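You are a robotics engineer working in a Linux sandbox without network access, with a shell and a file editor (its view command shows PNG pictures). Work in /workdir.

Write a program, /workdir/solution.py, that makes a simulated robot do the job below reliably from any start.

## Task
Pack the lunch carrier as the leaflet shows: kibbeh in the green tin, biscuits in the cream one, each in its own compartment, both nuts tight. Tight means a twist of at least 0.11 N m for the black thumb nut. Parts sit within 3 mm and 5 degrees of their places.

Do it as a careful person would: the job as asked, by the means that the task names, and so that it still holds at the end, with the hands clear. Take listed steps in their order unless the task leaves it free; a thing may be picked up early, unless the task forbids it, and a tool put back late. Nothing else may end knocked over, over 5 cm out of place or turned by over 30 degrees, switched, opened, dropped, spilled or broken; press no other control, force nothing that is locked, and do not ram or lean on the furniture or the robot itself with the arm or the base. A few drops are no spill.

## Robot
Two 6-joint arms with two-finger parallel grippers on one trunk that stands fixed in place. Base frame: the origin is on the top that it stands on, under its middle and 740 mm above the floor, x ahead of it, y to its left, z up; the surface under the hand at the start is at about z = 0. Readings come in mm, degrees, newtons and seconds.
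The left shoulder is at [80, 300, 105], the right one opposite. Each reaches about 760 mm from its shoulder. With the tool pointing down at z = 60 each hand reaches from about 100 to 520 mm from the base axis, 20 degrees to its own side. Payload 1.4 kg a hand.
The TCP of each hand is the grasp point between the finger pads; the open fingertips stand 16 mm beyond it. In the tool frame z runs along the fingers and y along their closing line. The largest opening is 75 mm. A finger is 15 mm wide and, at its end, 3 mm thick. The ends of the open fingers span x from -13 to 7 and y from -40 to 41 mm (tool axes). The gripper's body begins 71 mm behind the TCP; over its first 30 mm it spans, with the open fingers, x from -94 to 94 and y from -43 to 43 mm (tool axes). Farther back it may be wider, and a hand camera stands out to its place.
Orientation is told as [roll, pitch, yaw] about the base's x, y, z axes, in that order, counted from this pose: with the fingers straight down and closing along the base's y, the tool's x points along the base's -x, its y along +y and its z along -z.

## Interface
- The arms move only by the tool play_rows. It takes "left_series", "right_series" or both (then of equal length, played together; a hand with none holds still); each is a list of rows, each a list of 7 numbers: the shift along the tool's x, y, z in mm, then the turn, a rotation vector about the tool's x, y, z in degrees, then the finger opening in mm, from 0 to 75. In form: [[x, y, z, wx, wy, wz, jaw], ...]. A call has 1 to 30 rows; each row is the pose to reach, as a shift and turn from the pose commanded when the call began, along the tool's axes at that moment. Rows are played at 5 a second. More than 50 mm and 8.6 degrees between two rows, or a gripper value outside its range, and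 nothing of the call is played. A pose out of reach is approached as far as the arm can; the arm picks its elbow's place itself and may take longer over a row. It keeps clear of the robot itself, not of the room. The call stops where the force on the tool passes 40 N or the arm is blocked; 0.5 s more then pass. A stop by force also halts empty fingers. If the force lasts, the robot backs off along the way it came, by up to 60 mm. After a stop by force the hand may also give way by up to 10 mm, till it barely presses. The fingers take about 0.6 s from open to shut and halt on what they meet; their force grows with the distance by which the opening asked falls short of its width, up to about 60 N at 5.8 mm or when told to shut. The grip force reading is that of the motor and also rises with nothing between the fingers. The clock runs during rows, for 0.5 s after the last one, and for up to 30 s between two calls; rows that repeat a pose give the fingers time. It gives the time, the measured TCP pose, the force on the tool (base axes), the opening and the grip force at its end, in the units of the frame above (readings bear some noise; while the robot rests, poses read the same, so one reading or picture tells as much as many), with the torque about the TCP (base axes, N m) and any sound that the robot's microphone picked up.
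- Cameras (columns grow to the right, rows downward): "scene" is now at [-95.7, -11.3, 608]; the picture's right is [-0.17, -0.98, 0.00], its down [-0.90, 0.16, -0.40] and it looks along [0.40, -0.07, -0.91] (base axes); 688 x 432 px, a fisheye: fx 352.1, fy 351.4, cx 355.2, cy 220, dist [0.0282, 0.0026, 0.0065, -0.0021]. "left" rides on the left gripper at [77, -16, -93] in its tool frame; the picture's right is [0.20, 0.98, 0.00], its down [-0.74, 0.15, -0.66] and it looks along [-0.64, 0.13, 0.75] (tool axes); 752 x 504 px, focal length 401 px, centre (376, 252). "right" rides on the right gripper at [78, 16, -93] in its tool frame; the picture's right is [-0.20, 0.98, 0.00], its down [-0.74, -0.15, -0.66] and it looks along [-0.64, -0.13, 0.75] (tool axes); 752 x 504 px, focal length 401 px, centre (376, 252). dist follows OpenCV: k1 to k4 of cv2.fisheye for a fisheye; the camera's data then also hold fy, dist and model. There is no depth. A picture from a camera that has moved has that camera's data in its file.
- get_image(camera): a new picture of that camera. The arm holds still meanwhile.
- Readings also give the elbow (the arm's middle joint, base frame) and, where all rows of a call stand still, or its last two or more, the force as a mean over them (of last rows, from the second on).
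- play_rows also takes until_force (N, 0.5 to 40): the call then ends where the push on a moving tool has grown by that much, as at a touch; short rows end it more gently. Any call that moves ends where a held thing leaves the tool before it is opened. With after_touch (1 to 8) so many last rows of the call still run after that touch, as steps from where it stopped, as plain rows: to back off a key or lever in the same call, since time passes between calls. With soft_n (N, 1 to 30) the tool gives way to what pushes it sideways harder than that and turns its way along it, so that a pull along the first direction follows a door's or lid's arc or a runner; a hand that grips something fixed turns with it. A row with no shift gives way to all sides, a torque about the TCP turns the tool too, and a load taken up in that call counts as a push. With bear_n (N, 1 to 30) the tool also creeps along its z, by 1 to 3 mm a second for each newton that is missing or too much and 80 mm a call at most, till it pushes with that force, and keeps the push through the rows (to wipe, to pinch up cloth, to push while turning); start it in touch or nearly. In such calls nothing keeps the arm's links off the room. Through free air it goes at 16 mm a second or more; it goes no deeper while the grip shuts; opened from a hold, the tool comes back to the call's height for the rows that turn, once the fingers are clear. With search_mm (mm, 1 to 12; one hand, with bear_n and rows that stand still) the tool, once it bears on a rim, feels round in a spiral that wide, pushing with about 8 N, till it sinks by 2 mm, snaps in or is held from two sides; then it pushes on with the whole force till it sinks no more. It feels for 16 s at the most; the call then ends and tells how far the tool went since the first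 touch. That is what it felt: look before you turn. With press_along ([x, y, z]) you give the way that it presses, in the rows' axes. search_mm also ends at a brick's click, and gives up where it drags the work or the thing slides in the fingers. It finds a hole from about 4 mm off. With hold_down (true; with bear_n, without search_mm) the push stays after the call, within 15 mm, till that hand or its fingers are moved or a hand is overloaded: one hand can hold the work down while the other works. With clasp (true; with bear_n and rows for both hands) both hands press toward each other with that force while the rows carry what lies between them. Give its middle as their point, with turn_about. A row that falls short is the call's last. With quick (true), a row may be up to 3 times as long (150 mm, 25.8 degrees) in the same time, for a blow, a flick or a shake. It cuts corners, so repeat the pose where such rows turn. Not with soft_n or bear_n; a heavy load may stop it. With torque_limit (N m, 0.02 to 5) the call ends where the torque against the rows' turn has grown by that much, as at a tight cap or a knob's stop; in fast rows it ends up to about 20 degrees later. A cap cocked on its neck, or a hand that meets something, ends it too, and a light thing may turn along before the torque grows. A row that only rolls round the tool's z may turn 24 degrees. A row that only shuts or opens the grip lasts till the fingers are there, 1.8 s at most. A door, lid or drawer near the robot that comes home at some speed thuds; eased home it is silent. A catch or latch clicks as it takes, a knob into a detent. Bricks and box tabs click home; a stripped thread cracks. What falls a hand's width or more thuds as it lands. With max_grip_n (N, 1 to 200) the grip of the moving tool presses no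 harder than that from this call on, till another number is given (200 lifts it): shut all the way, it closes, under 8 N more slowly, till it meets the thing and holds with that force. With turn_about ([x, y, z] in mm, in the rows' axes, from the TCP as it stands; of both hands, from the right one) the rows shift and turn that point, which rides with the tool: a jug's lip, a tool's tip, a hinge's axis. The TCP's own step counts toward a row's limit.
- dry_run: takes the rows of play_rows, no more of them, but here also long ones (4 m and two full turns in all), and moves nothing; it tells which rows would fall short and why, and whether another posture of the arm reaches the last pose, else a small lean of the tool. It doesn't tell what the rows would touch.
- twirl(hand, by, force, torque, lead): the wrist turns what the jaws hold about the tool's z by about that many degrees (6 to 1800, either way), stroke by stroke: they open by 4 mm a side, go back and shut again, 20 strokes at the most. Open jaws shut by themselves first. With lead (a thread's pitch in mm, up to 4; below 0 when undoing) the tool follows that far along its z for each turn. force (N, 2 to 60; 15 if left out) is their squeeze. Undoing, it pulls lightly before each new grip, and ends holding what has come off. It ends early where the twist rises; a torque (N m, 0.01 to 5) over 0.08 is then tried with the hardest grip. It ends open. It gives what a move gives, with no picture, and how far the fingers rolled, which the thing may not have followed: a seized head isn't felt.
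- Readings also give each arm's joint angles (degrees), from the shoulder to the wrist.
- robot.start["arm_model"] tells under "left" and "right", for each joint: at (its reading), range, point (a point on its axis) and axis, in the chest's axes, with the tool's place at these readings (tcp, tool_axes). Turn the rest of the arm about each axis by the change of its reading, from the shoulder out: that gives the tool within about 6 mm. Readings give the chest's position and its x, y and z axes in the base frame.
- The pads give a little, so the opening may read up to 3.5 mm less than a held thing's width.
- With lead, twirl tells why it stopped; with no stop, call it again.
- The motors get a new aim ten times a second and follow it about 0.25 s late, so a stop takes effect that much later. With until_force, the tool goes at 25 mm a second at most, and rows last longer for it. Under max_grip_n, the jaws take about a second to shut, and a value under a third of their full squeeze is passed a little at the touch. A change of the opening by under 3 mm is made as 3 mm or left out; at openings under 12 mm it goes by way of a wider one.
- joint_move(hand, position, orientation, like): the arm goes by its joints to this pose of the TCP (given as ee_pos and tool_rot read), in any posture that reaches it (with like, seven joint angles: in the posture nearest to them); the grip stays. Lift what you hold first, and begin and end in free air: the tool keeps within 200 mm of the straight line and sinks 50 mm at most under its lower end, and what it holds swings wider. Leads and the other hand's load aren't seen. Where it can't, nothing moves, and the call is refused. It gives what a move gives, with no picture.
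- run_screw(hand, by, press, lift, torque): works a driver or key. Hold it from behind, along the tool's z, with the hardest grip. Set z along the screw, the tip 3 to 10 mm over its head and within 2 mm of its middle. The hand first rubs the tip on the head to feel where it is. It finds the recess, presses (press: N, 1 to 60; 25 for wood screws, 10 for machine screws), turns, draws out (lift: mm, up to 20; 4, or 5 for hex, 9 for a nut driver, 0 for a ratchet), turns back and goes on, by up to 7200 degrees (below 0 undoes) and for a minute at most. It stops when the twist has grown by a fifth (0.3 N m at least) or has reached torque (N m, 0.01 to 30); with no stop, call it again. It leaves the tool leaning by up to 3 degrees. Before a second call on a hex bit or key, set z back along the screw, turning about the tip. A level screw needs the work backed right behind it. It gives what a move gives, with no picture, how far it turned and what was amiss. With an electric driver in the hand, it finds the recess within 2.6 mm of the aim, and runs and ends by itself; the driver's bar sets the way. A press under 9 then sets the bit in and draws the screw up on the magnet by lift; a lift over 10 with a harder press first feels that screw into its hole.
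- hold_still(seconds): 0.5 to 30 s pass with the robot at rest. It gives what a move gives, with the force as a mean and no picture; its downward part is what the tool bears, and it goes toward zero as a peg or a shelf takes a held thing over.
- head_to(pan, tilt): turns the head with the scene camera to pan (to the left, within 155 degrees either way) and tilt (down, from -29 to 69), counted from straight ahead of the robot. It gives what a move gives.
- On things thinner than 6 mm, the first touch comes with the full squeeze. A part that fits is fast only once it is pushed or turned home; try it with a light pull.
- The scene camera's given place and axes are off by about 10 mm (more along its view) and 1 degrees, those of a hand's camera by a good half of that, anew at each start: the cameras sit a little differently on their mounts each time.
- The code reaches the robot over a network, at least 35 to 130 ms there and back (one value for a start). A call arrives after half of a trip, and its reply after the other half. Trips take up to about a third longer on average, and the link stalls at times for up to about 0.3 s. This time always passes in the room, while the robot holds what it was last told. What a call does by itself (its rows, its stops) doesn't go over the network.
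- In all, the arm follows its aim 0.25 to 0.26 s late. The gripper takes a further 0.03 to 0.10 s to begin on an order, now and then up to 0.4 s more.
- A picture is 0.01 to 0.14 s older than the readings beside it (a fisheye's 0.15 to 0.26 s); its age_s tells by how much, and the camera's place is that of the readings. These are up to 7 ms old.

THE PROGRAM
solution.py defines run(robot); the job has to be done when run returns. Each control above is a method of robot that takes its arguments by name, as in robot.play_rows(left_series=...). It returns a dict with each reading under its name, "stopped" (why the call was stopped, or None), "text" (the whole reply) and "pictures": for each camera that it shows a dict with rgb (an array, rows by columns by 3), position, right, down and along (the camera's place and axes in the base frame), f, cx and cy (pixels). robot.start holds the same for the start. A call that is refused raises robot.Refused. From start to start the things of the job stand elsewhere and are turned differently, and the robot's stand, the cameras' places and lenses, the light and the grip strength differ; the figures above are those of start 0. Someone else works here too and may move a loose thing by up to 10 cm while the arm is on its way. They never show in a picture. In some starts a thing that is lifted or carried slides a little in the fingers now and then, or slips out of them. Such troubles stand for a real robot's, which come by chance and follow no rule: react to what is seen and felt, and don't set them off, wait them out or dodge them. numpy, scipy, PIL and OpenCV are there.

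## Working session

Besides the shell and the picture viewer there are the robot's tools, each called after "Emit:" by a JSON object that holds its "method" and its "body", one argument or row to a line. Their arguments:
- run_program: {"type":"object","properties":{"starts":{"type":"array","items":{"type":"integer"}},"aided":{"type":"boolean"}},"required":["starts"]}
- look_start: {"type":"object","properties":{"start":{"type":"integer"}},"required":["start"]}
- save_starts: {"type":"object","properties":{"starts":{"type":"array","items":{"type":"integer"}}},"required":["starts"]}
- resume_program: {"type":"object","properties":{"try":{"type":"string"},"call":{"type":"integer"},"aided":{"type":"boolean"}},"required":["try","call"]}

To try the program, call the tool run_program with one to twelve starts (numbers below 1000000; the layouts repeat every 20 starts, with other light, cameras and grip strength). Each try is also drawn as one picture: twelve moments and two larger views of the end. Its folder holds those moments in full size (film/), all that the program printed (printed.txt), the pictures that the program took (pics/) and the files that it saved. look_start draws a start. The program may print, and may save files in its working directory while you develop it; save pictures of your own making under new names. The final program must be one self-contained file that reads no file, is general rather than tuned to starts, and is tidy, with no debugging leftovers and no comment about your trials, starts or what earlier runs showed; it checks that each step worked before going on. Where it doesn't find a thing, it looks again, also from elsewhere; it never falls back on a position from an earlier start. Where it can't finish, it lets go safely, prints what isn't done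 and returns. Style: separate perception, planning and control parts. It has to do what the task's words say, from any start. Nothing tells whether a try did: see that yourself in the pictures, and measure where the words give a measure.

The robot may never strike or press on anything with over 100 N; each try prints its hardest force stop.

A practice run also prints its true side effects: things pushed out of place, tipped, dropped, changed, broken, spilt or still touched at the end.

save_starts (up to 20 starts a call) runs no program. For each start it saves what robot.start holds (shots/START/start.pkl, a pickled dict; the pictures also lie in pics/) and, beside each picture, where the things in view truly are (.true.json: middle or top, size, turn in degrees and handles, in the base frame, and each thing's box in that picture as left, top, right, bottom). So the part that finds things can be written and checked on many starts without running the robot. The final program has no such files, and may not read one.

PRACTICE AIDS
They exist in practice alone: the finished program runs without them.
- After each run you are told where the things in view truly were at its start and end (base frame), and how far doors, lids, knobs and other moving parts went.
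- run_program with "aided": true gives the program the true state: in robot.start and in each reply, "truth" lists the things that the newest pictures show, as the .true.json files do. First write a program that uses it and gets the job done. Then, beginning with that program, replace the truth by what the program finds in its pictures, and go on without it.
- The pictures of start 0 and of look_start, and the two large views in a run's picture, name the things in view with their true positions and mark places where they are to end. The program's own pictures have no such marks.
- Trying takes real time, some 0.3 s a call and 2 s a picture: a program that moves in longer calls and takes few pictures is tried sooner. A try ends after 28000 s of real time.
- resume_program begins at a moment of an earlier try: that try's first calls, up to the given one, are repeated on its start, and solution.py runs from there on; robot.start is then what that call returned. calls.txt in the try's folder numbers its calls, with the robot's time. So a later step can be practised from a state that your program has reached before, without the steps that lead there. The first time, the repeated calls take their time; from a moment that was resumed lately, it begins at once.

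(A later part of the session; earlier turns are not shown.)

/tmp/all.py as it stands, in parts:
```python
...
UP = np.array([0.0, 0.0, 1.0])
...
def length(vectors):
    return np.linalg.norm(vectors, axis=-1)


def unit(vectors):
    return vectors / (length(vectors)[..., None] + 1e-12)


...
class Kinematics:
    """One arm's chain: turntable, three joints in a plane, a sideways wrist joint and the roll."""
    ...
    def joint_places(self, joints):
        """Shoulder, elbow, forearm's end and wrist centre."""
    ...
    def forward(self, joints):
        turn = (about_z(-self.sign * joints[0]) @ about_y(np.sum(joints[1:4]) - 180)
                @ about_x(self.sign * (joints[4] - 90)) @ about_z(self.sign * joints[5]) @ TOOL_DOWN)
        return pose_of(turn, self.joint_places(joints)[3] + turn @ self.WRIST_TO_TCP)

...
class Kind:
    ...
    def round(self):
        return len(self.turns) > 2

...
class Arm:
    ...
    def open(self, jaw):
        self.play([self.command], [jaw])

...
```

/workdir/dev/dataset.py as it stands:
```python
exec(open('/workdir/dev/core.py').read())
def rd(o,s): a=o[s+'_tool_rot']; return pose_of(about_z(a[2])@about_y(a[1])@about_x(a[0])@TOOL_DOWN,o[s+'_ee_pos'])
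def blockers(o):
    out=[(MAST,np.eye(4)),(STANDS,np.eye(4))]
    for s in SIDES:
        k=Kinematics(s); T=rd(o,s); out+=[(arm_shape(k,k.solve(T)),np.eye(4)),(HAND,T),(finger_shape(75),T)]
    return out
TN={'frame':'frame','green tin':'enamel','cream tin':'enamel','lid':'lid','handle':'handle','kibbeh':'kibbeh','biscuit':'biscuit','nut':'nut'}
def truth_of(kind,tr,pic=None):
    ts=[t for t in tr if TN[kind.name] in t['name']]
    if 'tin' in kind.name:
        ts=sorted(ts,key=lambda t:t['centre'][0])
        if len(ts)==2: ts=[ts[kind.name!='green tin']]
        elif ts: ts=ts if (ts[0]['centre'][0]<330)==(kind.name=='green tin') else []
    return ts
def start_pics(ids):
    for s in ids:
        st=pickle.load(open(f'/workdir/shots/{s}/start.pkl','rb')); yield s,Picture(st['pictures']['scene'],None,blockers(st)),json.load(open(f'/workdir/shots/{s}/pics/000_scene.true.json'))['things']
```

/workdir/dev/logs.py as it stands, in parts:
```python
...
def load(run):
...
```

```bash
cd /workdir; cat src/h_job.py; cat dev/sub.py dev/tr.sh dev/snap.py dev/plantest.py; ls runs | tail -30; ls exp dev
```

```text
# ======================================================================================
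# The job: looking about
# ======================================================================================

class Failure(Exception):
    """The job cannot be finished."""


class Lookout:
    """Moves the cameras about, to find things and to learn the robot's errors."""

    def __init__(self, robot, crew):
        self.robot, self.crew = robot, crew
        self.scene, self.planner = crew.scene, crew.planner
        self.head_error = np.eye(4)

    def head_picture(self):
        blockers = [(MAST, np.eye(4)), (STANDS, np.eye(4))]
        for arm in self.crew.arms.values():
            blockers += [(arm_shape(arm.kinematics, arm.joints), np.eye(4)), (HAND, arm.pose), (finger_shape(75), arm.pose)]
        picture = Picture(self.robot.get_image(camera="scene")["pictures"]["scene"], None, blockers)
        picture.pose = picture.pose @ self.head_error
        return picture

    def take_stock(self, picture):
        overhead = Overhead(picture)
        self.scene.discover(picture, overhead=overhead)
        self.scene.map_clutter(overhead)

    def begin(self):
        """Finds the things roughly, calibrates the arms and the head on the large ones, and finds the rest anew."""
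        self.crew.park()
        self.robot.head_to(pan=0, tilt=64)
        self.robot.hold_still(seconds=0.5)
        self.take_stock(self.head_picture())
        if self.scene.carrier is None:
            self.search(FRAME)
        adjustment = Adjustment([arm.calibration for arm in self.crew.arms.values()])
        large = [thing for thing in self.scene.things if not thing.kind.small]
        for arm in self.crew.arms.values():
            shots = []
            for joints, jaw in zip(self.planner.tour(arm.side, arm.joints), itertools.cycle((75, 55, 25))):
                self.crew.go(arm, joints, jaw)
                shots.append(arm.shot())
            arm.calibration.fit_mount(shots)
            if sum(adjustment.observe(arm.calibration, shot, large) for shot in shots) < 4:
                raise Trouble(f"the {arm.side} camera saw too little to be calibrated")
        self.crew.park()
        picture = self.head_picture()
        self.head_error = head_correction(picture, list(adjustment.anchors))
        picture.pose = picture.pose @ self.head_error
        self.scene.loose = [thing for thing in self.scene.loose if thing in adjustment.anchors]
        self.take_stock(picture)

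    def survey(self):
        self.crew.park()
        self.take_stock(self.head_picture())

    def inspect(self, point, distances=(230, 280)):
        """A hand camera's picture of a point, or None if neither arm can show it."""
        found = self.planner.viewpoint(point, distances, self.crew.joints)
        if found is None:
            return None
        arm = self.crew.arms[found[0]]
        self.crew.go(arm, found[1], 75)
        return arm.look()

    def search(self, kind):
        """Looks from one place after another until a missing thing of this kind turns up."""
        lacking = self.scene.lacking(kind)
        for picture in self.outlooks():
            self.scene.discover(picture)
            if self.scene.lacking(kind) < lacking:
                return
        raise Failure(f"a {kind.name} is nowhere to be seen")

    def outlooks(self):
        self.crew.park()
        yield self.head_picture()
        for azimuth in (10, -75):
            for arm in self.crew.arms.values():
                self.crew.lead(arm, np.array([azimuth, *PARKED[1:]]))
            yield self.head_picture()
        for x, y in sorted(itertools.product((-20, 130, 280, 430), range(-540, 541, 180)), key=lambda p: abs(p[1]) - p[0]):
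            picture = self.inspect(np.array([x, y, 10.0]))
            if picture:
                yield picture


# ======================================================================================
# The job: packing
# ======================================================================================

class Packer:
    """Brings the parts to their seats."""

    NUDGES = ((0, 0), (0, 0), (1.5, 0), (-1.5, 0), (0, 1.5), (0, -1.5))

    def __init__(self, crew, lookout):
        self.crew, self.lookout = crew, lookout
        self.scene, self.planner = crew.scene, crew.planner

    def advance(self, kind):
        """Takes a thing of this kind to its seat, or a step nearer to it."""
        if self.scene.held is None:
            self.fetch(kind)
        for arm in self.crew.arms.values():
            if arm.hold is not None:
                choice = self.planner.seating(arm.side, kind, arm.hold)[1]
                if choice:
                    self.seat(arm, *choice)
                else:
                    self.set_down(arm)

    def choose(self, things):
        pick = self.planner.next_pick(things, self.crew.joints)
        if pick is None:
            raise Failure(f"neither arm can get hold of the {things[0].kind.name}")
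        return pick

    def fetch(self, kind):
        handling = HANDLING[kind]
        if not self.scene.loose_ones(kind):
            self.lookout.search(kind)
        pick = self.choose(self.scene.loose_ones(kind))
        arm, thing = self.crew.arms[pick.side], pick.thing
        self.crew.reach(arm, way_to(thing, pick.grasp)[0], handling.opening)
        if not self.scene.update(arm.look(), thing):
            raise Trouble(f"the {kind.name} is not where it was")
        pick = self.choose([thing])
        if pick.side != arm.side:
            return
        self.crew.reach(arm, way_to(thing, pick.grasp)[1])
        if not self.scene.follow(arm.look(), thing, 4 * STEP_DOUBT):
            raise Trouble(f"the {kind.name} has moved")
        _, hovering, gripping = way_to(thing, pick.grasp)
        if arm.descend(gripping) > 3.5:
            raise Trouble(f"the fingers met something above the {kind.name}")
        arm.grip(handling)
        if not arm.feels(handling):
            arm.open(handling.opening)
            raise Trouble(f"the fingers missed the {kind.name}")
        self.scene.take(thing)
        arm.hold = inverse(pick.grasp)
        arm.move(hovering)
        self.check_hold(arm)

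    def check_hold(self, arm):
        """Measures how the thing lies in the fingers, and gives the picture."""
        picture = arm.look()
        held = self.scene.held
        held.pose = arm.pose @ arm.hold
        if not (arm.feels(HANDLING[held.kind]) and self.scene.follow_held(picture, arm.pose)):
            raise Trouble(f"the {held.kind.name} has left the fingers")
        arm.hold = inverse(arm.pose) @ held.pose
        return picture

    def measure_carrier(self, picture, unsure=None):
        if not self.scene.carrier.measure(picture, [self.scene.held] if self.scene.held else [], unsure):
            raise Trouble("the carrier is not where it was")

    def line_up(self, arm, seat, goal):
        """Brings the held part over its seat by sight, and gives the tool's pose with the part seated."""
        for attempt in range(5):
            self.measure_carrier(self.check_hold(arm))
            _, hovering, seated = way_into(self.scene.carrier.frame, seat, goal, arm.hold)
            error = nudge_between(arm.pose, hovering)
            if attempt and length(error[:2]) < 1.5 and length(error[3:]) < 1.0:
                break
            if error[2] > -3:
                arm.move(shift(z=6) @ hovering)
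            arm.descend(hovering, 2.5)
        return seated

    def seat(self, arm, seat, goal):
        carrier, thing = self.scene.carrier, self.scene.held
        handling = HANDLING[thing.kind]
        carrier.loosen()
        self.crew.reach(arm, way_into(carrier.frame, seat, goal, arm.hold)[0])
        for nudge in self.NUDGES:
            seated = shift(*carrier.frame.pose[:3, :2] @ nudge) @ self.line_up(arm, seat, goal)
            hovering = arm.pose
            if self.insert(arm, seat, seated):
                break
            arm.move(shift(z=6) @ hovering)
        else:
            raise Trouble(f"the {thing.kind.name} does not go in")
        self.let_go(arm)
        seat.thing = thing
        arm.move(way_to(Thing(thing.kind, thing.pose), inverse(thing.pose) @ arm.pose)[1])
        self.measure_carrier(arm.look(), seat)
        if not carrier.accept(seat):
            self.scene.loose.append(thing)
            raise Trouble(f"the {thing.kind.name} does not sit as it should")

    def insert(self, arm, seat, seated):
        """Lowers the held part into its seat; False if it is caught on the way."""
        if HANDLING[seat.kind].soft:
            return arm.descend(shift(z=2) @ seated, 2.5) < 3
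        depth = seat.entry - seat.pose[2, 3]
        if depth > 12:
            if arm.descend(shift(z=depth - 7) @ seated, 2.0) > 2.4:
                return False
            hold = arm.hold
            self.measure_carrier(self.check_hold(arm))
            if gap_between(hold, arm.hold)[1] > 1.6:
                return False
        return arm.descend(seated, 2.5) < 3

    def back_off(self, arm):
        """Lifts the hand straight out of whatever it is in, and finds out whether it still holds its thing."""
        shapes = [(finger_shape(round(arm.gap)), arm.pose)]
        if arm.hold is not None:
            shapes.append((self.scene.held.shape, arm.pose @ arm.hold))
        elif arm.jaw < 36:
            arm.open(arm.gap + 8)
        tops = [thing.top for thing in self.scene.near(arm.pose[:3, 3], 30, self.scene.held)]
        height = max(tops, default=30) + 8 - min(shape.lowest(pose) for shape, pose in shapes)
        while height > 0 and arm.kinematics.margin(arm.calibration.joints_for(shift(z=height) @ arm.pose)) < 0:
            height -= 5
        if height > 0:
            arm.rise(height)
        if arm.hold is not None:
            try:
                self.check_hold(arm)
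            except Trouble:
                arm.hold = self.scene.held = None

    def let_go(self, arm):
        thing = self.scene.held
        thing.pose = arm.pose @ arm.hold
        arm.hold = self.scene.held = None
        arm.open(HANDLING[thing.kind].release)

    def set_down(self, arm):
        """Puts the held thing on a free spot of the table."""
        thing = self.scene.held
        pose = self.planner.stopover(arm.side, thing, arm.hold)
        if pose is None:
            raise Failure(f"there is no place to put the {thing.kind.name} down")
        self.crew.reach(arm, shift(z=45) @ pose @ inverse(arm.hold))
        tool = pose @ inverse(arm.hold)
        self.check_hold(arm)
        tool = shift(z=thing.shape.lowest(pose) - thing.shape.lowest(tool @ arm.hold)) @ tool
        arm.move(shift(z=16) @ tool)
        arm.descend(tool, 2.0)
        self.let_go(arm)
        arm.open(HANDLING[thing.kind].opening)
        thing.doubt = doubt_of([3, 3, 2, 2, 2, 2])
        self.scene.loose.append(thing)
        arm.move(shift(z=45) @ tool)


# ======================================================================================
# The job: the nuts
# ======================================================================================

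class Fastener:
    """Runs the nuts down their posts and tightens them."""

    def __init__(self, crew, packer):
        self.crew, self.packer = crew, packer
        self.scene, self.planner = crew.scene, crew.planner


# ======================================================================================
# The job as a whole
# ======================================================================================

class Job:
    def __init__(self, robot):
        self.scene = Scene()
        self.crew = Crew(robot, self.scene)
        self.lookout = Lookout(robot, self.crew)
        self.packer = Packer(self.crew, self.lookout)
        self.fastener = Fastener(self.crew, self.packer)

        self.patience = 6

    def do(self):
        self.lookout.begin()
        for seat in self.scene.carrier.seats:
            while self.scene.carrier.free_seats(seat.kind):
                try:
                    self.packer.advance(seat.kind)
                except Trouble as trouble:
                    self.recover(trouble)
        self.crew.park()

    def recover(self, trouble):
        self.patience -= 1
        if self.patience < 0:
            raise Failure(str(trouble))
        for arm in self.crew.arms.values():
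            self.packer.back_off(arm)
        if self.scene.held is None:
            self.lookout.survey()


def run(robot):
    Job(robot).do()
def sub(p,*pairs):
    p='/workdir/'+p; s=open(p).read()
    for a,b in zip(pairs[::2],pairs[1::2]):
        assert s.count(a)==1,(p,s.count(a),a)
        s=s.replace(a,b)
    open(p,'w').write(s)
#!/bin/bash
# usage: tr.sh RUN from to
awk -v a=$2 -v b=$3 '$1>=a && $1<=b && $1+0==$1' /workdir/runs/$1/trace.txt | sed -E 's/ [0-9]+s / /; s/ +/ /g; s/\[ /[/g' | cut -c1-${4:-170}
exec(open('/workdir/dev/bias.py').read())
def scene_from(S):
    sc=Scene(); sc.clutter=S['clutter']; sc.loose=[Thing(KN[k],T,d) for k,T,d in S['loose']]; sc.held=S['held'] and Thing(KN[S['held'][0]],S['held'][1])
    sc.carrier=Carrier(Thing(FRAME,S['frame']))
    for seat,(T,full) in zip(sc.carrier.seats,S['seats']): seat.pose=T; seat.thing=Thing(seat.kind,T) if full else None
    sc.carrier.loosen(); cal={s:Calibration(s) for s in SIDES}
    for s in SIDES: cal[s].errors=S['arms'][s]['errors']; cal[s].mount=S['arms'][s]['mount']
    return sc,cal,Planner(sc,cal)
exec(open('/workdir/dev/dataset.py').read())
H={'frame':56,'green tin':20,'cream tin':20,'lid':14,'handle':27,'nut':9.5,'kibbeh':13,'biscuit':13}
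EXTRA={3:[(155,-346,9.5)],7:[],11:[(150,-400,9.5)],19:[(186,-408,9.5)]}
def true_scene(s):
    _,pic,tr=next(start_pics([s])); sc=Scene()
    for k in KINDS:
        for t in truth_of(k,tr):
            R=about_z(t['yaw'])@about_y(t['tilt'] if k.small else 0)
            if k is KIBBEH and t['tilt']>100: R=R@about_y(180)
            sc.add(Thing(k,pose_of(R,np.array(t['centre'])-R@[0,0,H[k.name]])))
    for p in EXTRA.get(s%20,[]):
        if sc.lacking(NUT)>0: sc.add(Thing(NUT,upright(np.array(p)-[0,0,9.5])))
    pic.blockers=pic.blockers[:2]; o=Overhead(pic); sc.map_clutter(o)
    sc.clutter=sc.clutter[(sc.clutter[:,0]>440)&(sc.clutter[:,2]!=55)]
    o.wooden|=(np.abs(o.PLACES[...,1])<450)&(o.PLACES[...,0]<450)
    return sc
def desc(T,side):
    k=Kinematics(side); q=k.solve(T); return f'lean{np.degrees(np.arcsin(-T[2,0]))*1:.0f} m{k.margin(q):.0f}'
for s in map(int,sys.argv[1:]):
    sc=true_scene(s); cal={x:Calibration(x) for x in SIDES}; P=Planner(sc,cal); out=[]; t0=time.time(); J={x:PARKED for x in SIDES}
    def go(side,T,gap,load=None,without=None):
        q=cal[side].joints_for(T); r=P.room(side,without).route(J[side],q,gap,load); J[side]=q
        if r is None: out.append('NOROUTE')
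    for seat in sc.carrier.seats:
        kind=seat.kind
        for n in range(5):
            if not sc.loose_ones(kind): out.append('MISSING'); break
            pk=P.next_pick(sc.loose_ones(kind),J)
            if pk is None: out.append(f'{kind.name[:3]}:NONE'); sc.loose.remove(sc.loose_ones(kind)[0]); break
            other=SIDES[pk.side=='left']; J[other]=PARKED; h=HANDLING[kind]
            way=way_to(pk.thing,pk.grasp); go(pk.side,way[0],h.opening); J[pk.side]=cal[pk.side].joints_for(way[1]); hold=inverse(pk.grasp)
            c,ch=P.seating(pk.side,kind,hold)
            if ch:
                w=way_into(sc.carrier.frame,*ch,hold); go(pk.side,w[0],h.release,(kind.shape,hold),pk.thing)
                out.append(f'{kind.name[:3]}:{pk.side[0].upper()}{180-tilt_of(way[2]):.0f}({pk.cost:.1f})'); sc.loose.remove(pk.thing); ch[0].thing=pk.thing; sc.carrier.arrange(); break
            pose=P.stopover(pk.side,pk.thing,hold); go(pk.side,shift(z=45)@pose@pk.grasp,h.release,(kind.shape,hold),pk.thing)
            tl=tilt_of(pose); m=apply(pose,kind.shape.middle); out.append(f'{kind.name[:3]}:{pk.side[0].upper()}->({m[0]:.0f},{m[1]:.0f},t{tl:.0f})')
            pk.thing.pose=resting(kind,m,0 if tl<45 else 90,yaw_of(pose) if tl<45 else bearing(pose[:3,2]),kind.shape.lowest(pose)-1).pose
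    for seat in sc.carrier.seats[-2:]:
        if seat.thing:
            th=P.threading(seat.thing); out.append('NOTHREAD' if th is None else f'thr:{th.side[0].upper()}{180-tilt_of(th.grasp):.0f}x{len(th.yaws)}({th.cost:.1f})')
    print(s,f'{time.time()-t0:.0f}s',' '.join(out),flush=True)
019_start0
020_start0
021_start0
022_start0
023_start0
026_start1
026_start10
026_start11
026_start19
026_start3
026_start7
027_start7
028_start0
029_start0
029_start1
029_start2
029_start5
030_start0
030_start13
030_start14
030_start2
030_start6
030_start8
031_start0
031_start13
031_start14
031_start2
031_start6
031_start8
032_start7
dev:
base0.py
base1.py
bias.py
cal0.pkl
cal0.py
core.py
crop.py
dataset.py
devlog.py
dims.py
errfit.py
exparm.py
finger.pkl
finger3.pkl
finger_ba.py
finger_ba2.py
fits.py
grips.py
head_0.pkl
head_40.pkl
head_runs.pkl
headfix.py
headtest.py
logs.py
oldviews.py
plantest.py
sheet.py
show.py
showlog.py
snap.py
sub.py
tail.py
tr.sh
vis0.py

exp:
common.py
d1.py
e1.py
e10.py
e11.py
e12.py
e13.py
e14.py
e15.py
e16.py
e17.py
e18.py
e2.py
e3.py
e4.py
e5.py
e6.py
e7.py
e8.py
e9.py
g1.py
g2.py
```

View /workdir/start0/pics/000_scene.png

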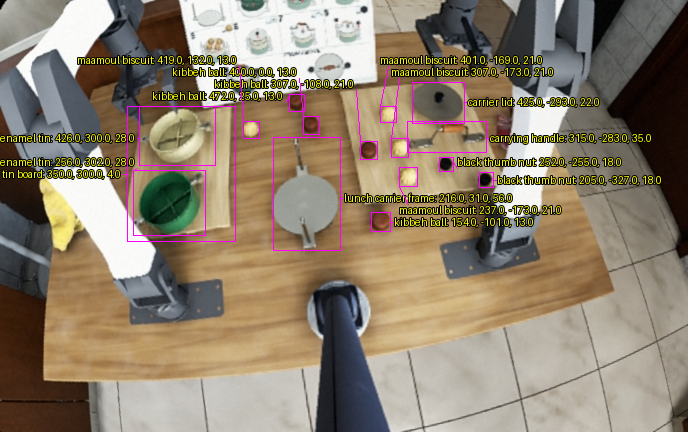

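```bash
cd /workdir; cat exp/g2.py; cat exp/e15.py | head -80; cat exp/e18.py | head -60; cat dev/fits.py dev/show.py
```

```text
def experiment(R):
    job = Job(R); job.lookout.begin(); crew, scene, packer = job.crew, job.scene, job.packer
    FR = {3:(216,31),3.5:(326,207),4:(293,190),4.5:(302,115),5:(311,-58),6:(286,66)}
    c = scene.carrier.frame.middle[:2]; g = min(FR, key=lambda k: length(np.array(FR[k])-c)); rng = np.random.default_rng(1)
    def close(arm, jaw, **kw):
        try: arm.play([arm.command], [jaw], **kw)
        except Halt as h: return True
    for kind, name in ((BISCUIT, 'biscuit'), (KIBBEH, 'kibbeh')):
        truth = [x for x in R.start['truth']['things' ] if name in x['name']] if isinstance(R.start['truth'], dict) else [x for x in R.start['truth'] if name in x['name']]
        for x in truth:
            if not any(length(t.middle-x['centre']) < 20 for t in scene.loose_ones(kind)):
                t = resting(kind, x['centre'], 0, 0, x['foot_top_z'][0]); t.doubt = doubt_of([3,3,3,2,2,2]); scene.loose.append(t)
        todo = [t for t in scene.loose_ones(kind) if any(length(t.middle-x['centre']) < 20 for x in truth)]
        while todo:
            out = []
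            try:
                pick = packer.choose(todo); thing = pick.thing; todo.remove(thing); arm = crew.arms[pick.side]
                crew.reach(arm, way_to(thing, pick.grasp)[1], 46); pic = arm.look(); fit(pic, [thing], doubt_of([3,3,3,1,1,1])); level(thing)
                _, hov, grip = way_to(thing, pick.grasp); arm.descend(grip); base = arm.command
                for rep in range(14 if kind is BISCUIT else 9):
                    bad = close(arm, 0, max_grip_n=g); out.append((arm.gap, arm.squeeze))
                    if bad or arm.gap < 28: print('BROKE', rep, out[-3:]); break
                    if rep == 0:
                        arm.move(hov); arm.move(shift(z=6)@grip); arm.descend(shift(z=1)@grip); out.append((arm.gap, arm.squeeze))
                    close(arm, rng.uniform(42, 48)); arm.play([base @ shift(y=(-1)**rep*1.5)])
                close(arm, 46); arm.move(hov); o = np.array(out); trace(g, name, out)
                print(g, name[0], arm.side[0], len(o), 'gap', o[0,0], o[:,0].min(), o[-1,0], 'F', o[0,1], np.percentile(o[:,1], [0,50,100]))
            except Trouble as t:
                print('trouble', str(t)[:60], out[-2:]); arm.open(46); arm.rise(30)
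    crew.park()
def nut(r, near, show=True):
    r.get_image(camera='scene'); t = min(r.things('nut'), key=lambda t: length(np.array(t['centre'][:2])-near[:2])); F = r.things('frame')[0]; H = r.things('handle')[0]
    if show: print(' n', *t['centre'], t['yaw'], 'f', *F['centre'][:2], F['yaw'], F['tilt'], 'h', H['centre'][2], H['tilt'])
    return np.array(t['centre'])
def experiment(r):
    R = XArm(r, 'right', CAL[0]['right'], jaw=36)
    R.line(shift(z=18) @ R.aim); R.joint(grasp_pose([150,-30,175], 70, 20)); R.joint(grasp_pose([240,-200,175], 0, 15)); R.jaw = 45
    G = grasp_pose([205,-327,8+19+2], -85, 15); R.joint(shift(z=50) @ G); R.line(shift(z=15) @ G); R.settle(shift(z=15) @ G, 2); R.line(G, step=8); R.grip(0, tag='nut'); R.line(shift(z=60) @ G); R.shot()
    r.get_image(camera='scene'); F = r.things('frame')[0]; p = apply(upright(F['centre'], F['yaw']), [78,0,0]); p[2] = 0
    R.joint(grasp_pose([260,-150,170], 40, 15)); R.joint(grasp_pose(p+[0,0,150], 55, 15))
    for i in range(2):
        n = nut(r, p); P = shift(*(p+[0,0,131]-n)) @ R.pose; R.line(P); R.settle(P, 2)
    R.shot(); off = R.pose[:3,3]-nut(r, p); print(off)
    creep(R, grasp_pose(p+[0,0,131]+off, 55, 15), 17.5); n = nut(r, p); home = n.copy(); assert n[2] < 116
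    for k in range(30):
        at = lambda yaw, c: grasp_pose(c+off, yaw, 15)
        R.grip(36); R.play([at(y, n) for y in np.arange(-23 if k else 55, 98, 20)]+[at(97, n)], quick=True); R.grip(22)
        o = R.play([at(y, n+(97-y)/120*(np.r_[home[:2]-n[:2], -.33])) for y in np.arange(89, -24, -8)], torque_limit=0.1)
        print(k, o['right_force'], o['right_moment'][2], o['time_s'], end=' '); n = nut(r, n)
        if o['stopped'] or n[2] < 107.5: break
    R.shot()
def both(r, L, R, ql, qr):
    seq = {}
    n = 1
    while True:
        ok = True
        for a, q in ((L, ql), (R, qr)):
            q0 = a.k.solve(a.cmd); seq[a] = [a.k.forward(q0+(np.array(q, float)-q0)*k/n) for k in range(n+1)]
            ok &= all(np.all(np.array(gap_between(x, y)) < (40, 8)) for x, y in zip(seq[a], seq[a][1:]))
        if ok: break
        n += 1
    o = r.play_rows(**{a.side+'_series': [[*map(float, untwist(inverse(a.cmd) @ T)), 75.] for T in seq[a][1:]] for a in (L, R)})
    for a in (L, R): a.cmd = seq[a][-1]; a.take(o)
    if o['stopped'] or any('reach' in k for k in o): print(o['text'][-600:])
def experiment(r):
    L = XArm(r, 'left', np.zeros(9)); R = XArm(r, 'right', np.zeros(9))
    P = lambda a: [a, -30, 75, 80, 90, 0]
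    both(r, L, R, P(L.k.solve(L.cmd)[0]), P(R.k.solve(R.cmd)[0]))
    r.head_to(pan=0, tilt=64); r.get_image(camera='scene')
    both(r, L, R, P(-30), P(-30)); r.get_image(camera='scene')
    both(r, L, R, P(-30), [40, 5, 100, 70, 90, 0])
    rng = np.random.default_rng(1); data = []; k = 0
    while len(data) < 700:
        az = rng.uniform(-60, 100); rad = rng.uniform(70, 260) if len(data) < 450 else rng.uniform(200, 560)
        p = R.k.base*[1,1,0] + [rad*np.cos(np.radians(az)), rad*np.sin(np.radians(az)), rng.uniform(15, 160)]
        if len(data) >= 450 and length(p[:2]) > 190 and p[1] < 100: continue
        T = pose_of(tool_turn(az+rng.uniform(-120, 120), rng.uniform(-35, 35), rng.uniform(-10, 10)), p); q = R.k.solve(T)
        if R.k.margin(q) < 0: continue
        o = r.dry_run(right_series=[[*map(float, untwist(inverse(R.cmd) @ T)), 40.]]); data.append((T, q, o['text']))
        if len(data) < 4 or ('body' in o['text'] and k < 2): print(o['text'][:500]); k += 'body' in o['text']
    pickle.dump(data, open('dry.pkl', 'wb'))
# usage: fits.py RUN cols N.. (overlay of logged fits; Nb = before the fit; Nf = full picture)
exec(open('/workdir/dev/dataset.py').read())
KN={k.name:k for k in KINDS}
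def load_fits(run):
    return logs.load(run), *pickle.load(open(logs.rundir(run)+'/fits.pkl','rb'))
def revive(L,f,key='after'):
    p=list(L[f['call']]['out']['pictures'].values())[-1]; d=dict(p,rgb=logs.rgb(p))
    pic=Picture(d,f['pose']) if f['tool'] is None else Picture(dict(d,cx=d['cx']-.5,cy=d['cy']-.5),f['pose'],[(finger_shape(round(f['gap'])),f['tool'])])
    return pic,[Thing(KN[k],T) for k,T in zip(f['kinds'],f[key])],[Thing(KN[k],T) for k,T in f['others']]
if __name__=='__main__' and sys.argv[0].endswith('fits.py'):
    L,F,S=load_fits(sys.argv[1]); cols=int(sys.argv[2]); ims=[]; n=len(sys.argv)-3
    for a in sys.argv[3:]:
        f=F[int(a.rstrip('bf'))]; pic,th,ot=revive(L,f,'before' if 'b' in a else 'after')
        ims.append(overlay(pic,th,ot,crop='f' not in a,size=(1300/cols,min(1300/cols*.75,900/((n+cols-1)//cols)))))
    sheet(ims,cols,sys.argv[3:])
import sys; sys.path.insert(0,'/workdir/dev')
import os; os.path.exists("/tmp/a.png") and os.remove("/tmp/a.png")
import logs, numpy as np, cv2
from PIL import Image
# usage: show.py run cols "call[,x0,y0,x1,y1,zoom[,gamma]]" | "call@scale" ...  (hand pictures upright; call = index in my log)
L=logs.load(sys.argv[1]); cols=int(sys.argv[2]); ims=[]
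for a in sys.argv[3:]:
    sc=1
    if '@' in a: a,sc=a.split('@'); sc=float(sc)
    v=a.split(','); k,p=list(L[int(v[0])]['out']['pictures'].items())[0]; im=logs.rgb(p)
    if im.shape[0]==504: im=im[::-1,::-1]
    if len(v)>1:
        x0,y0,x1,y1=map(int,v[1:5]); sc=float(v[5]); im=im[y0:y1,x0:x1]
        if len(v)>6: im=(255*(im/255.)**float(v[6])).astype(np.uint8)
    im=cv2.resize(np.ascontiguousarray(im),None,fx=sc,fy=sc,interpolation=cv2.INTER_CUBIC if sc>=1 else cv2.INTER_AREA)
    cv2.putText(im,v[0]+' '+k,(3,12),0,0.45,(255,0,255),1); ims.append(im)
w=max(i.shape[1] for i in ims); h=max(i.shape[0] for i in ims)
S=np.zeros((h*((len(ims)+cols-1)//cols),w*cols,3),np.uint8)
for k,im in enumerate(ims): S[(k//cols)*h:(k//cols)*h+im.shape[0],(k%cols)*w:(k%cols)*w+im.shape[1]]=im
Image.fromarray(S).save('/tmp/a.png')
```

```bash
cd /workdir; ls runs/031_start0 runs/030_start0; for r in runs/031_start*; do echo $r; cat $r/printed.txt | cut -c1-200; done; cat exp/g1.py | head -50
```

```text
runs/030_start0:
calls.txt
film
film.png
fits.pkl
log.pkl
pics
printed.txt
solution.py
trace.txt

runs/031_start0:
calls.txt
film
film.png
fits.pkl
log.pkl
pics
printed.txt
solution.py
trace.txt
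runs/031_start0
BROKE 0 [(26.5, 2.8)]
3 b r 1 gap 26.5 26.5 26.5 F 2.8 [2.8 2.8 2.8]
trouble stopped in row 2 (right hand): the held thing left the tool; [(32.8, 23.4)]
BROKE 5 [(30.4, 2.8), (29.5, 6.8), (21.0, 0.1)]
3 b l 7 gap 30.0 21.0 21.0 F 1.7 [0.1 2.8 6.9]
3 b r 15 gap 33.2 33.0 33.2 F 4.0 [1.7 5.5 6.8]
3 k r 10 gap 31.4 30.7 30.7 F 5.7 [ 2.1  5.5 11.7]
3 k r 10 gap 31.4 30.2 30.7 F 3.8 [ 2.6  4.2 14.3]
3 k r 10 gap 31.4 30.2 31.6 F 4.2 [ 1.9  5.5 13.6]
3 k r 10 gap 31.5 31.4 31.5 F 5.2 [5.1 5.8 6.4]
runs/031_start13
5 b r 15 gap 33.0 33.0 33.0 F 5.8 [ 4.5  5.1 20.4]
5 b r 15 gap 32.3 32.0 32.0 F 7.4 [5.4 6.2 8.9]
5 b r 15 gap 33.0 33.0 33.0 F 5.5 [4.8 5.1 5.5]
5 b r 15 gap 30.4 30.1 30.7 F 7.1 [2.8 6.2 7.9]
5 k r 10 gap 30.7 30.4 30.4 F 5.8 [ 3.5  6.2 15.8]
5 k r 10 gap 31.4 30.7 30.7 F 3.8 [3.5 4.8 5.6]
5 k r 10 gap 31.0 30.4 31.0 F 6.2 [ 3.5  6.1 14.2]
5 k r 10 gap 32.0 31.4 31.4 F 3.8 [3.1 4.9 6.5]
runs/031_start14
6 b l 15 gap 32.0 32.0 32.0 F 6.4 [4.7 6.4 9.2]
6 b l 15 gap 30.6 30.6 31.0 F 6.4 [3.7 5.8 9.3]
6 b r 15 gap 33.1 33.1 33.1 F 5.2 [ 4.9  5.4 10.2]
6 b r 15 gap 32.0 32.0 32.0 F 6.2 [3.7 6.8 9.8]
6 k r 10 gap 31.0 30.2 31.3 F 5.8 [3.9 6.5 8.2]
BROKE 1 [(39.2, 4.2), (0.0, 23.1), (0.0, 2.6)]
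6 k r 3 gap 39.2 0.0 0.0 F 4.2 [ 2.6  4.2 23.1]
6 k l 10 gap 31.0 31.0 31.3 F 7.1 [5.5 6.2 7.6]
6 k r 10 gap 31.0 29.9 30.6 F 4.6 [ 4.6  6.2 16. ]
runs/031_start2
3.5 b l 15 gap 32.2 31.8 32.2 F 6.6 [ 2.6  6.7 21.2]
3.5 b l 15 gap 32.2 31.7 32.2 F 6.8 [ 5.6  6.8 20.8]
BROKE 1 [(32.2, 6.0), (32.2, 6.3), (17.3, 3.3)]
3.5 b l 3 gap 32.2 17.3 17.3 F 6.0 [3.3 6.  6.3]
3.5 b l 15 gap 32.6 32.3 32.3 F 6.9 [3.1 6.1 7.1]
3.5 k l 10 gap 30.6 29.8 29.8 F 6.5 [ 1.8  6.6 21. ]
3.5 k l 10 gap 31.8 31.4 32.2 F 4.5 [2.8 4.2 6.4]
3.5 k l 10 gap 31.4 30.2 30.2 F 6.1 [ 2.4  6.1 11.7]
3.5 k l 10 gap 31.7 30.4 31.7 F 2.5 [2.4 5.1 7.8]
runs/031_start6
4 b l 15 gap 32.8 32.0 32.0 F 5.7 [4.7 5.6 6.7]
BROKE 2 [(32.0, 4.6), (32.0, 4.8), (18.7, 6.3)]
4 b l 4 gap 32.0 18.7 18.7 F 4.1 [4.1 4.7 6.3]
4 b l 15 gap 32.8 31.7 32.0 F 6.0 [ 3.5  5.7 19. ]
4 b l 15 gap 32.0 31.3 33.1 F 5.4 [3.1 5.9 7. ]
4 k l 10 gap 31.0 30.2 31.3 F 4.3 [2.9 5.5 7.5]
4 k l 10 gap 32.0 30.6 31.7 F 2.8 [ 2.4  3.8 11.7]
4 k l 10 gap 31.3 30.6 30.6 F 3.7 [2.1 4.  7.3]
4 k l 10 gap 31.3 30.6 31.0 F 3.3 [3.  5.7 6.7]
runs/031_start8
BROKE 0 [(0.0, 0.3)]
4.5 b l 1 gap 0.0 0.0 0.0 F 0.3 [0.3 0.3 0.3]
BROKE 0 [(27.0, 2.5)]
4.5 b l 1 gap 27.0 27.0 27.0 F 2.5 [2.5 2.5 2.5]
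4.5 b l 15 gap 32.2 32.2 32.2 F 7.2 [5.2 6.9 7.6]
BROKE 1 [(31.0, 7.2), (30.9, 7.2), (0.0, 32.5)]
4.5 b r 3 gap 31.0 0.0 0.0 F 7.2 [ 7.2  7.2 32.5]
4.5 k l 10 gap 31.8 31.0 31.0 F 4.8 [2.6 4.8 7.9]
4.5 k l 10 gap 30.7 30.6 31.4 F 9.0 [4.  8.2 9. ]
4.5 k l 10 gap 30.7 30.6 30.7 F 7.1 [3.1 7.4 8.3]
4.5 k l 10 gap 30.7 30.6 31.5 F 14.0 [ 3.4  6.5 14. ]

def experiment(R):
    job = Job(R); job.lookout.begin(); crew, scene, packer = job.crew, job.scene, job.packer
    import json
    FR = dict(A=(216,31),B=(326,207),C=(293,190),D=(302,115),E=(311,-58),F=(286,66))
    c = scene.carrier.frame.middle[:2]; proto = min(FR, key=lambda k: length(np.array(FR[k])-c))
    def rd(arm): return f"{arm.gap}/{arm.squeeze}"
    def close(arm, jaw, **kw):
        try: arm.play([arm.command], [jaw], **kw)
        except Halt as h: return rd(arm)+'!'
        return rd(arm)
    for kind in (KIBBEH, BISCUIT):
        todo = list(scene.loose_ones(kind))
        while todo:
            try:
                pick = packer.choose(todo); thing = pick.thing; todo.remove(thing); arm = crew.arms[pick.side]
                crew.reach(arm, way_to(thing, pick.grasp)[0], 46)
                if not scene.update(arm.look(), thing): continue
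                pick = packer.choose([thing])
                if pick.side != arm.side: todo.append(thing); continue
                crew.reach(arm, way_to(thing, pick.grasp)[1]); scene.follow(arm.look(), thing, 4*STEP_DOUBT)
                _, hov, grip = way_to(thing, pick.grasp); arm.descend(grip); out = []
                for rep in range(3):
                    if proto == 'A': out.append(close(arm, 31.5))
                    if proto == 'B': close(arm, 36); out.append(close(arm, 31))
                    if proto == 'C': out.append(close(arm, 29, max_grip_n=4))
                    if proto == 'D': out.append(close(arm, 0, max_grip_n=4))
                    if proto == 'E': close(arm, 37); out.append(close(arm, 30.5, max_grip_n=3))
                    if proto == 'F': close(arm, 37); out.append(close(arm, 0, max_grip_n=5))
                    arm.note(R.hold_still(seconds=1.5)); out.append('~'+rd(arm))
                    if rep == 2:
                        arm.move(hov); out.append('up '+rd(arm)); arm.look(); arm.move(shift(z=6)@grip); arm.descend(shift(z=1)@grip)
                    close(arm, 46)
                arm.move(hov); pic = arm.look(); scene.follow(pic, thing)
                print(proto, kind.name[0], arm.side[0], thing.middle[:2].round(), ' '.join(out))
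            except Trouble as t:
                print('trouble', str(t)[:60], ' '.join(out)); arm.open(46); arm.rise(30)
    crew.park()
```

```bash
cd /workdir; cat exp/d1.py; ls -la /tmp/b.pkl; cp /tmp/b.pkl dev/selfcol.pkl; cat dev/core.py | head -30; python - <<'E'
import pickle,numpy as np
np.set_printoptions(suppress=True,precision=1,linewidth=200)
(T,Q,P),(T2,Q2,P2)=pickle.load(open('/tmp/b.pkl','rb'))
print(T.shape,Q.shape,P.shape,T2.shape); print(Q[:3],P[0]); print(np.percentile(Q,[0,5,50,95,100],axis=0))
d=pickle.load(open('runs/032_start7/dry.pkl','rb')); print(len(d)); print(d[0][-1] if isinstance(d[0][-1],str) else d[0])
E
```

```text
def experiment(R):
    crew = Crew(R, Scene()); crew.park(); arm = crew.arms['left']; k = arm.kinematics
    crew.arms['right'].travel([np.array([-60, -30, 75, 80, 90, 0.])]); arm.travel([np.array([10, 0, 100, 70, 90, 0.])])
    rng = np.random.default_rng(2); data = []; t0 = time.time()
    while len(data) < 1500 and time.time()-t0 < 420:
        az = rng.uniform(-80, 110); z = rng.uniform(15, 150); turn = tool_turn(az+rng.uniform(-120, 120), rng.uniform(-38, 38))
        Ts = [pose_of(turn, k.base*[1,1,0]+[r*np.cos(np.radians(az)), r*np.sin(np.radians(az)), z]) for r in np.arange(290, 40, -12.)]
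        n = 0
        while n < len(Ts) and k.margin(k.solve(Ts[n])) > 0: n += 1
        if n < 6: continue
        o = R._r.dry_run(left_series=[[*map(float, untwist(inverse(arm.command) @ T)), 40.] for T in Ts[:n]]); data.append((Ts[:n], o['text']))
    print(len(data), data[0][1][:400]); pickle.dump(data, open('dry.pkl', 'wb'))
-rw-r--r-- 1 agent agent 2196283 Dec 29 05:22 /tmp/b.pkl
import glob, sys, os
sys.path.insert(0,'/workdir/dev')
exec(compile(''.join(open(f).read() for f in sorted(glob.glob('/workdir/src/*.py'))),'/tmp/all.py','exec'))
open('/tmp/all.py','w').write(''.join(open(f).read() for f in sorted(glob.glob('/workdir/src/*.py'))))
import pickle, json, time, logs
from PIL import Image
np.set_printoptions(suppress=True, precision=2, linewidth=200)
def overlay(pic, things, others=(), zoom=2, crop=True, pad=25, gamma=0.7, size=None):
    o = Outline(pic, things, others); im = (255*(pic.rgb/255)**gamma).astype(np.uint8)
    lo = np.maximum(o.pixels.min(0)-pad, 0).astype(int) if crop and len(o.pixels) else np.zeros(2, int); hi = np.minimum(o.pixels.max(0)+pad, pic.size).astype(int) if crop and len(o.pixels) else pic.size
    if size: zoom = min(size[0]/(hi-lo)[0], size[1]/(hi-lo)[1])
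    im = cv2.resize(im[lo[1]:hi[1], lo[0]:hi[0]], None, fx=zoom, fy=zoom, interpolation=cv2.INTER_CUBIC)
    for p, out in zip((o.pixels-lo+.5)*zoom-.5, o.outer): cv2.circle(im, tuple((p*16).round().astype(int)), 14, (255,0,255) if out else (0,255,255), -1, cv2.LINE_AA, 4)
    return im[::-1, ::-1] if pic.distortion is None else im
def sheet(ims, cols, labels=None, name='/tmp/a.png'):
    w = max(i.shape[1] for i in ims); h = max(i.shape[0] for i in ims); S = np.zeros((h*((len(ims)+cols-1)//cols), w*cols, 3), np.uint8)
    for k, im in enumerate(ims):
        y, x = (k//cols)*h, (k%cols)*w; S[y:y+im.shape[0], x:x+im.shape[1]] = im
        if labels: cv2.putText(S, str(labels[k]), (x+3, y+13), 0, 0.45, (255,255,0), 1)
    Image.fromarray(S).save(name)
(1153, 4, 4) (1153, 6) (1153, 4, 3) (6920, 4, 4)
[[ -9.5  -4.2 138.1  72.1  72.6  31.5]
 [ -0.2 -36.6 132.9  73.9  87.1 -16.2]
 [ 22.8 -32.7 136.1  81.3 110.4 103.2]] [[ 79.7 303.3 105. ]
 [ 60.7 300.1 368.3]
 [275.8 336.3 241.5]
 [243.7 330.9 175.1]]
[[-133.8  -60.3   88.7   18.2   53.6 -117.5]
 [-101.3  -46.1  128.4   48.2   65.4  -88.8]
 [ -15.6  -27.3  137.9   69.1   89.9   -4.7]
 [  77.    -0.2  150.1   84.9  113.2   86.7]
 [ 114.9   31.9  158.8   87.6  127.7  116.6]]
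1500
left hand would fall short: row 17, 18, 19, 20, 21 (row 17: the arm would meet the robot's body; short by 14.0 mm and 0.0 degrees; no clear posture reaches the last pose from here)
```

```bash
cd /workdir; cat > dev/selffit.py <<'E'
exec(open('/workdir/dev/core.py').read())
(T,Q,P),(T2,Q2,P2)=pickle.load(open('/workdir/dev/selfcol.pkl','rb'))
keep=length(T[:,:2,3])>235; T,Q,P=T[keep],Q[keep],P[keep]
keep=length(T2[:,:2,3])>235; T2,Q2,P2=T2[keep][::3],Q2[keep][::3],P2[keep][::3]
B=np.array([60,300,0.]); K=int(sys.argv[1]); rng=np.random.default_rng(int(sys.argv[2]))
def seg(p,a,b):
    d=b-a; s=np.clip(((p-a)*d).sum(-1)/(d*d).sum(-1),0,1); return length(p-a-s[...,None]*d)
def dist(x,T,P,full=False):
    S=x[:4*K].reshape(K,4); c=np.einsum('nij,kj->nki',T[:,:3,:3],S[:,:3])+T[:,None,:3,3]; y=x[4*K:]
    az=unit((P[:,0]-B)*[1,1,0]); up=unit(P[:,1]-P[:,0]); side=np.cross(UP,az); fw=np.cross(side,up)
    d=[seg(c,(P[:,0]+y[0]*up+y[1]*fw)[:,None],(P[:,1]+y[2]*fw)[:,None]),
       seg(c,(B+y[3]*az+[0,0,y[4]])[:,None],(B+y[5]*az+[0,0,y[6]])[:,None])-y[7],
       seg(c,B+[y[8],-y[9],y[10]],B+[y[8],y[9],y[10]])-y[11]]
    d=np.stack(d,-1)-S[:,3,None]
    return d if full else d.min((1,2))
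def res(x): return np.r_[dist(x,T,P),np.minimum(dist(x,T2,P2),0)]
best=None
for it in range(int(sys.argv[3])):
    S=np.c_[rng.uniform(-90,90,K),rng.uniform(-30,30,K),rng.uniform(-150,0,K),rng.uniform(60,90,K)]
    x=np.r_[S.ravel(),0,0,0,0,0,0,100,10,0,60,0,0]
    r=least_squares(res,x,loss='soft_l1',f_scale=2,max_nfev=40)
    if best is None or r.cost<best.cost: best=r
    print(round(r.cost),end=' ',flush=True)
x=best.x; print(); print(x[:4*K].reshape(K,4)); print(x[4*K:]); d=dist(x,T,P,True)
print(np.percentile(d.min((1,2)),[0,1,5,25,50,75,95,99,100]),np.percentile(dist(x,T2,P2),[0,1,5]))
print(np.bincount(d.reshape(len(d),-1).argmin(1),minlength=3*K).reshape(K,3)); pickle.dump(x,open(f'/tmp/self{K}.pkl','wb'))
E
export OMP_NUM_THREADS=1; (timeout 500 python dev/selffit.py 4 1 8 > /tmp/o1 &  timeout 500 python dev/selffit.py 6 2 5 > /tmp/o2; wait); cat /tmp/o1 /tmp/o2
```

```text
4762 374 5116 4425 4605 375 5242 5694 
[[ -26.27   -3.44  -42.09   15.88]
 [ -44.43   -0.15 -238.09  261.86]
 [ -19.06  -10.37 -105.79  171.5 ]
 [ -51.74   48.92 -230.21  126.01]]
[258.23 -15.16 -10.39   5.58  -0.     0.21  45.16 -51.54   1.65  84.36 -13.65 -19.4 ]
[-8.09 -1.99 -1.06 -0.38 -0.02  0.38  1.99  3.37  5.34] [-1.69 -0.56 -0.11]
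[[   0    0    0]
 [1009    0    3]
 [   0    1    9]
 [   0    0    0]]
4581 6924 4786 3898 359 
[[ -44.42   -0.16 -238.06  261.74]
 [ -77.35  -12.92  -70.04   33.89]
 [ -52.88   33.31 -165.96   75.2 ]
 [ -79.16   46.86  -61.99  118.06]
 [   0.47  -36.87  -74.52  146.12]
 [ -47.47   -0.16  -13.42  119.8 ]]
[256.66 -16.36 -10.25   0.     0.    -9.12  57.38 -66.41  15.23  95.12 -10.11 -42.67]
[-2.72 -2.08 -1.11 -0.38 -0.02  0.38  1.91  3.4   5.31] [-1.87 -0.55 -0.09]
[[1006    0    0]
 [   0    0    0]
 [   0    0    0]
 [   0    0    3]
 [   0    0    9]
 [   0    0    4]]
```

```bash
cd /workdir; python - <<'E'
s=open('dev/selffit.py').read()
s=s.replace("r=least_squares(res,x,loss='soft_l1',f_scale=2,max_nfev=40)","r=least_squares(res,x,loss='soft_l1',f_scale=2,max_nfev=50,bounds=(np.r_[[-130,-70,-270,10]*K,-40,-40,-40,-40,-20,-40,40,-40,-30,0,-20,-70],np.r_[[130,70,30,150]*K,60,40,40,40,60,40,160,50,30,140,40,40]))")
open('dev/selffit.py','w').write(s)
E
export OMP_NUM_THREADS=1; (timeout 500 python dev/selffit.py 4 1 14 > /tmp/o1 &  timeout 500 python dev/selffit.py 7 2 6 > /tmp/o2; wait); cat /tmp/o1 /tmp/o2
```

```text
5332 5890 4182 3938 6014 5578 6425 6661 5984 12485 5996 4264 6166 6217 
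[[ -37.09    0.51  -94.05   94.29]
 [  -4.81   35.42  -18.09   42.44]
 [  -5.02  -32.74  -16.61   44.54]
 [  70.36  -17.55 -120.2    49.12]]
[14.36 32.13 -3.47 -5.87 22.81 16.32 96.56 25.96  1.6  66.91 40.   21.82]
[-24.32 -15.84  -7.07  -1.91  -0.06   2.22   6.69   9.18  14.06] [-10.35   2.76   8.19]
[[255  43   8]
 [ 53 100  99]
 [ 44  75 115]
 [191  36   3]]
3018 4184 4233 4375 4006 2112 
[[  -5.94   50.14  -63.49   63.58]
 [ -46.29  -64.12 -213.58   99.94]
 [  84.4   -19.28 -115.39   62.59]
 [   1.87   39.9    -5.68   54.35]
 [  -2.71  -45.8   -62.1    65.94]
 [ -52.76   -0.07  -73.66  111.46]
 [  -0.58  -35.88   -4.2    57.82]]
[  1.57   3.08 -24.51 -29.5   18.06 -13.3   99.03  22.96   1.67  71.46  40.    -2.57]
[-20.99  -7.16  -4.25  -1.48   0.02   1.59   4.1    5.97   8.48] [-11.77   3.99   8.74]
[[162   2   7]
 [  1   0   0]
 [208  22  10]
 [120   1  82]
 [126   1   6]
 [ 81   0  18]
 [ 78   0  97]]
```

```bash
cd /workdir; cat > dev/selffit2.py <<'E'
exec(open('/workdir/dev/core.py').read())
(T,Q,P),(T2,Q2,P2)=pickle.load(open('/workdir/dev/selfcol.pkl','rb'))
keep=length(T[:,:2,3])>235; T,Q,P=T[keep],Q[keep],P[keep]
keep=length(T2[:,:2,3])>235; T2,Q2,P2=T2[keep][::3],Q2[keep][::3],P2[keep][::3]
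B=np.array([60,300,0.]); rng=np.random.default_rng(int(sys.argv[1]))
def seg(p,a,b):
    d=b-a; s=np.clip(((p-a)*d).sum(-1)/(d*d).sum(-1),0,1); return length(p-a-s[...,None]*d)
def spheres(x): return np.array([[x[0],0,x[1],x[2]],x[3:7],x[3:7]*[1,-1,1,1],x[7:11],x[7:11]*[1,-1,1,1],x[11:15]])
def dist(x,T,P,full=False):
    S=spheres(x); c=np.einsum('nij,kj->nki',T[:,:3,:3],S[:,:3])+T[:,None,:3,3]; y=x[15:]
    az=unit((P[:,0]-B)*[1,1,0]); up=unit(P[:,1]-P[:,0])
    d=[seg(c,(P[:,0]+y[0]*up)[:,None],P[:,1][:,None]),
       seg(c,(B+y[1]*az+[0,0,y[2]])[:,None],(B+y[3]*az+[0,0,y[4]])[:,None])-y[5],
       seg(c,B+[0,-y[6],y[7]],B+[0,y[6],y[7]])-y[8]]
    d=np.stack(d,-1)-S[:,3,None]
    return d if full else d.min((1,2))
def res(x): return np.r_[dist(x,T,P),np.minimum(dist(x,T2,P2),0)]
x0=np.array([-52,-74,111,-4,48,-63,65,0,38,-5,55,84,-19,-115,62,0,0,18,0,99,10,70,30,0.]); best=None
for it in range(10):
    r=least_squares(res,x0+rng.normal(0,6,len(x0))*(it>0),loss='soft_l1',f_scale=2,max_nfev=60)
    if best is None or r.cost<best.cost: best=r
    print(round(r.cost),end=' ',flush=True)
x=best.x; print(); print(spheres(x)); print(x[15:]); d=dist(x,T,P,True)
print(np.percentile(d.min((1,2)),[0,1,5,25,50,75,95,99,100]),np.percentile(dist(x,T2,P2),[0,1,5]))
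print(np.bincount(d.reshape(len(d),-1).argmin(1),minlength=18).reshape(6,3))
k=Kinematics('left'); q=np.array([-17,-15,134.6,67,94,-20.]); print(dist(x,k.forward(q)[None],k.joint_places(q)[None]))
E
export OMP_NUM_THREADS=1; (timeout 500 python dev/selffit2.py 1 > /tmp/o1 &  timeout 500 python dev/selffit2.py 2 > /tmp/o2; wait); cat /tmp/o1 /tmp/o2
```

```text
2621 2623 2525 2591 2524 2617 2524 2620 2552 2622 
[[ -53.33    0.    -73.37  113.9 ]
 [  -3.14   51.94  -61.31   63.18]
 [  -3.14  -51.94  -61.31   63.18]
 [   2.57   40.34   -3.13   55.33]
 [   2.57  -40.34   -3.13   55.33]
 [  83.97  -20.44 -127.77   64.01]]
[  0.71 -44.38 -20.72 -22.39 104.19  29.16  69.29  41.42  -3.3 ]
[-21.86  -9.18  -5.34  -1.63   0.08   1.65   4.47   6.02  10.08] [-12.43   1.36   8.55]
[[ 81   0  22]
 [156   8  12]
 [128   1   9]
 [110   2  82]
 [ 72   1  91]
 [214  28   5]]
[-0.32]
2621 2550 2618 2550 2552 2619 2616 2554 2550 2624 
[[ -54.3     0.    -76.62  116.32]
 [  -2.49   52.7   -63.04   63.52]
 [  -2.49  -52.7   -63.04   63.52]
 [   1.81   39.44   -6.15   58.58]
 [   1.81  -39.44   -6.15   58.58]
 [  78.7   -19.76 -129.25   68.71]]
[  7.17  23.27  98.36  27.57 100.13  -9.59  69.28  41.63  -4.76]
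[-21.63  -8.63  -5.5   -1.58   0.05   1.72   4.53   6.64   9.92] [-12.42   1.92   8.35]
[[ 60  21  20]
 [100  62   8]
 [ 92  38   5]
 [ 70  47  86]
 [ 50  24  92]
 [235   7   5]]
[-0.65]
```

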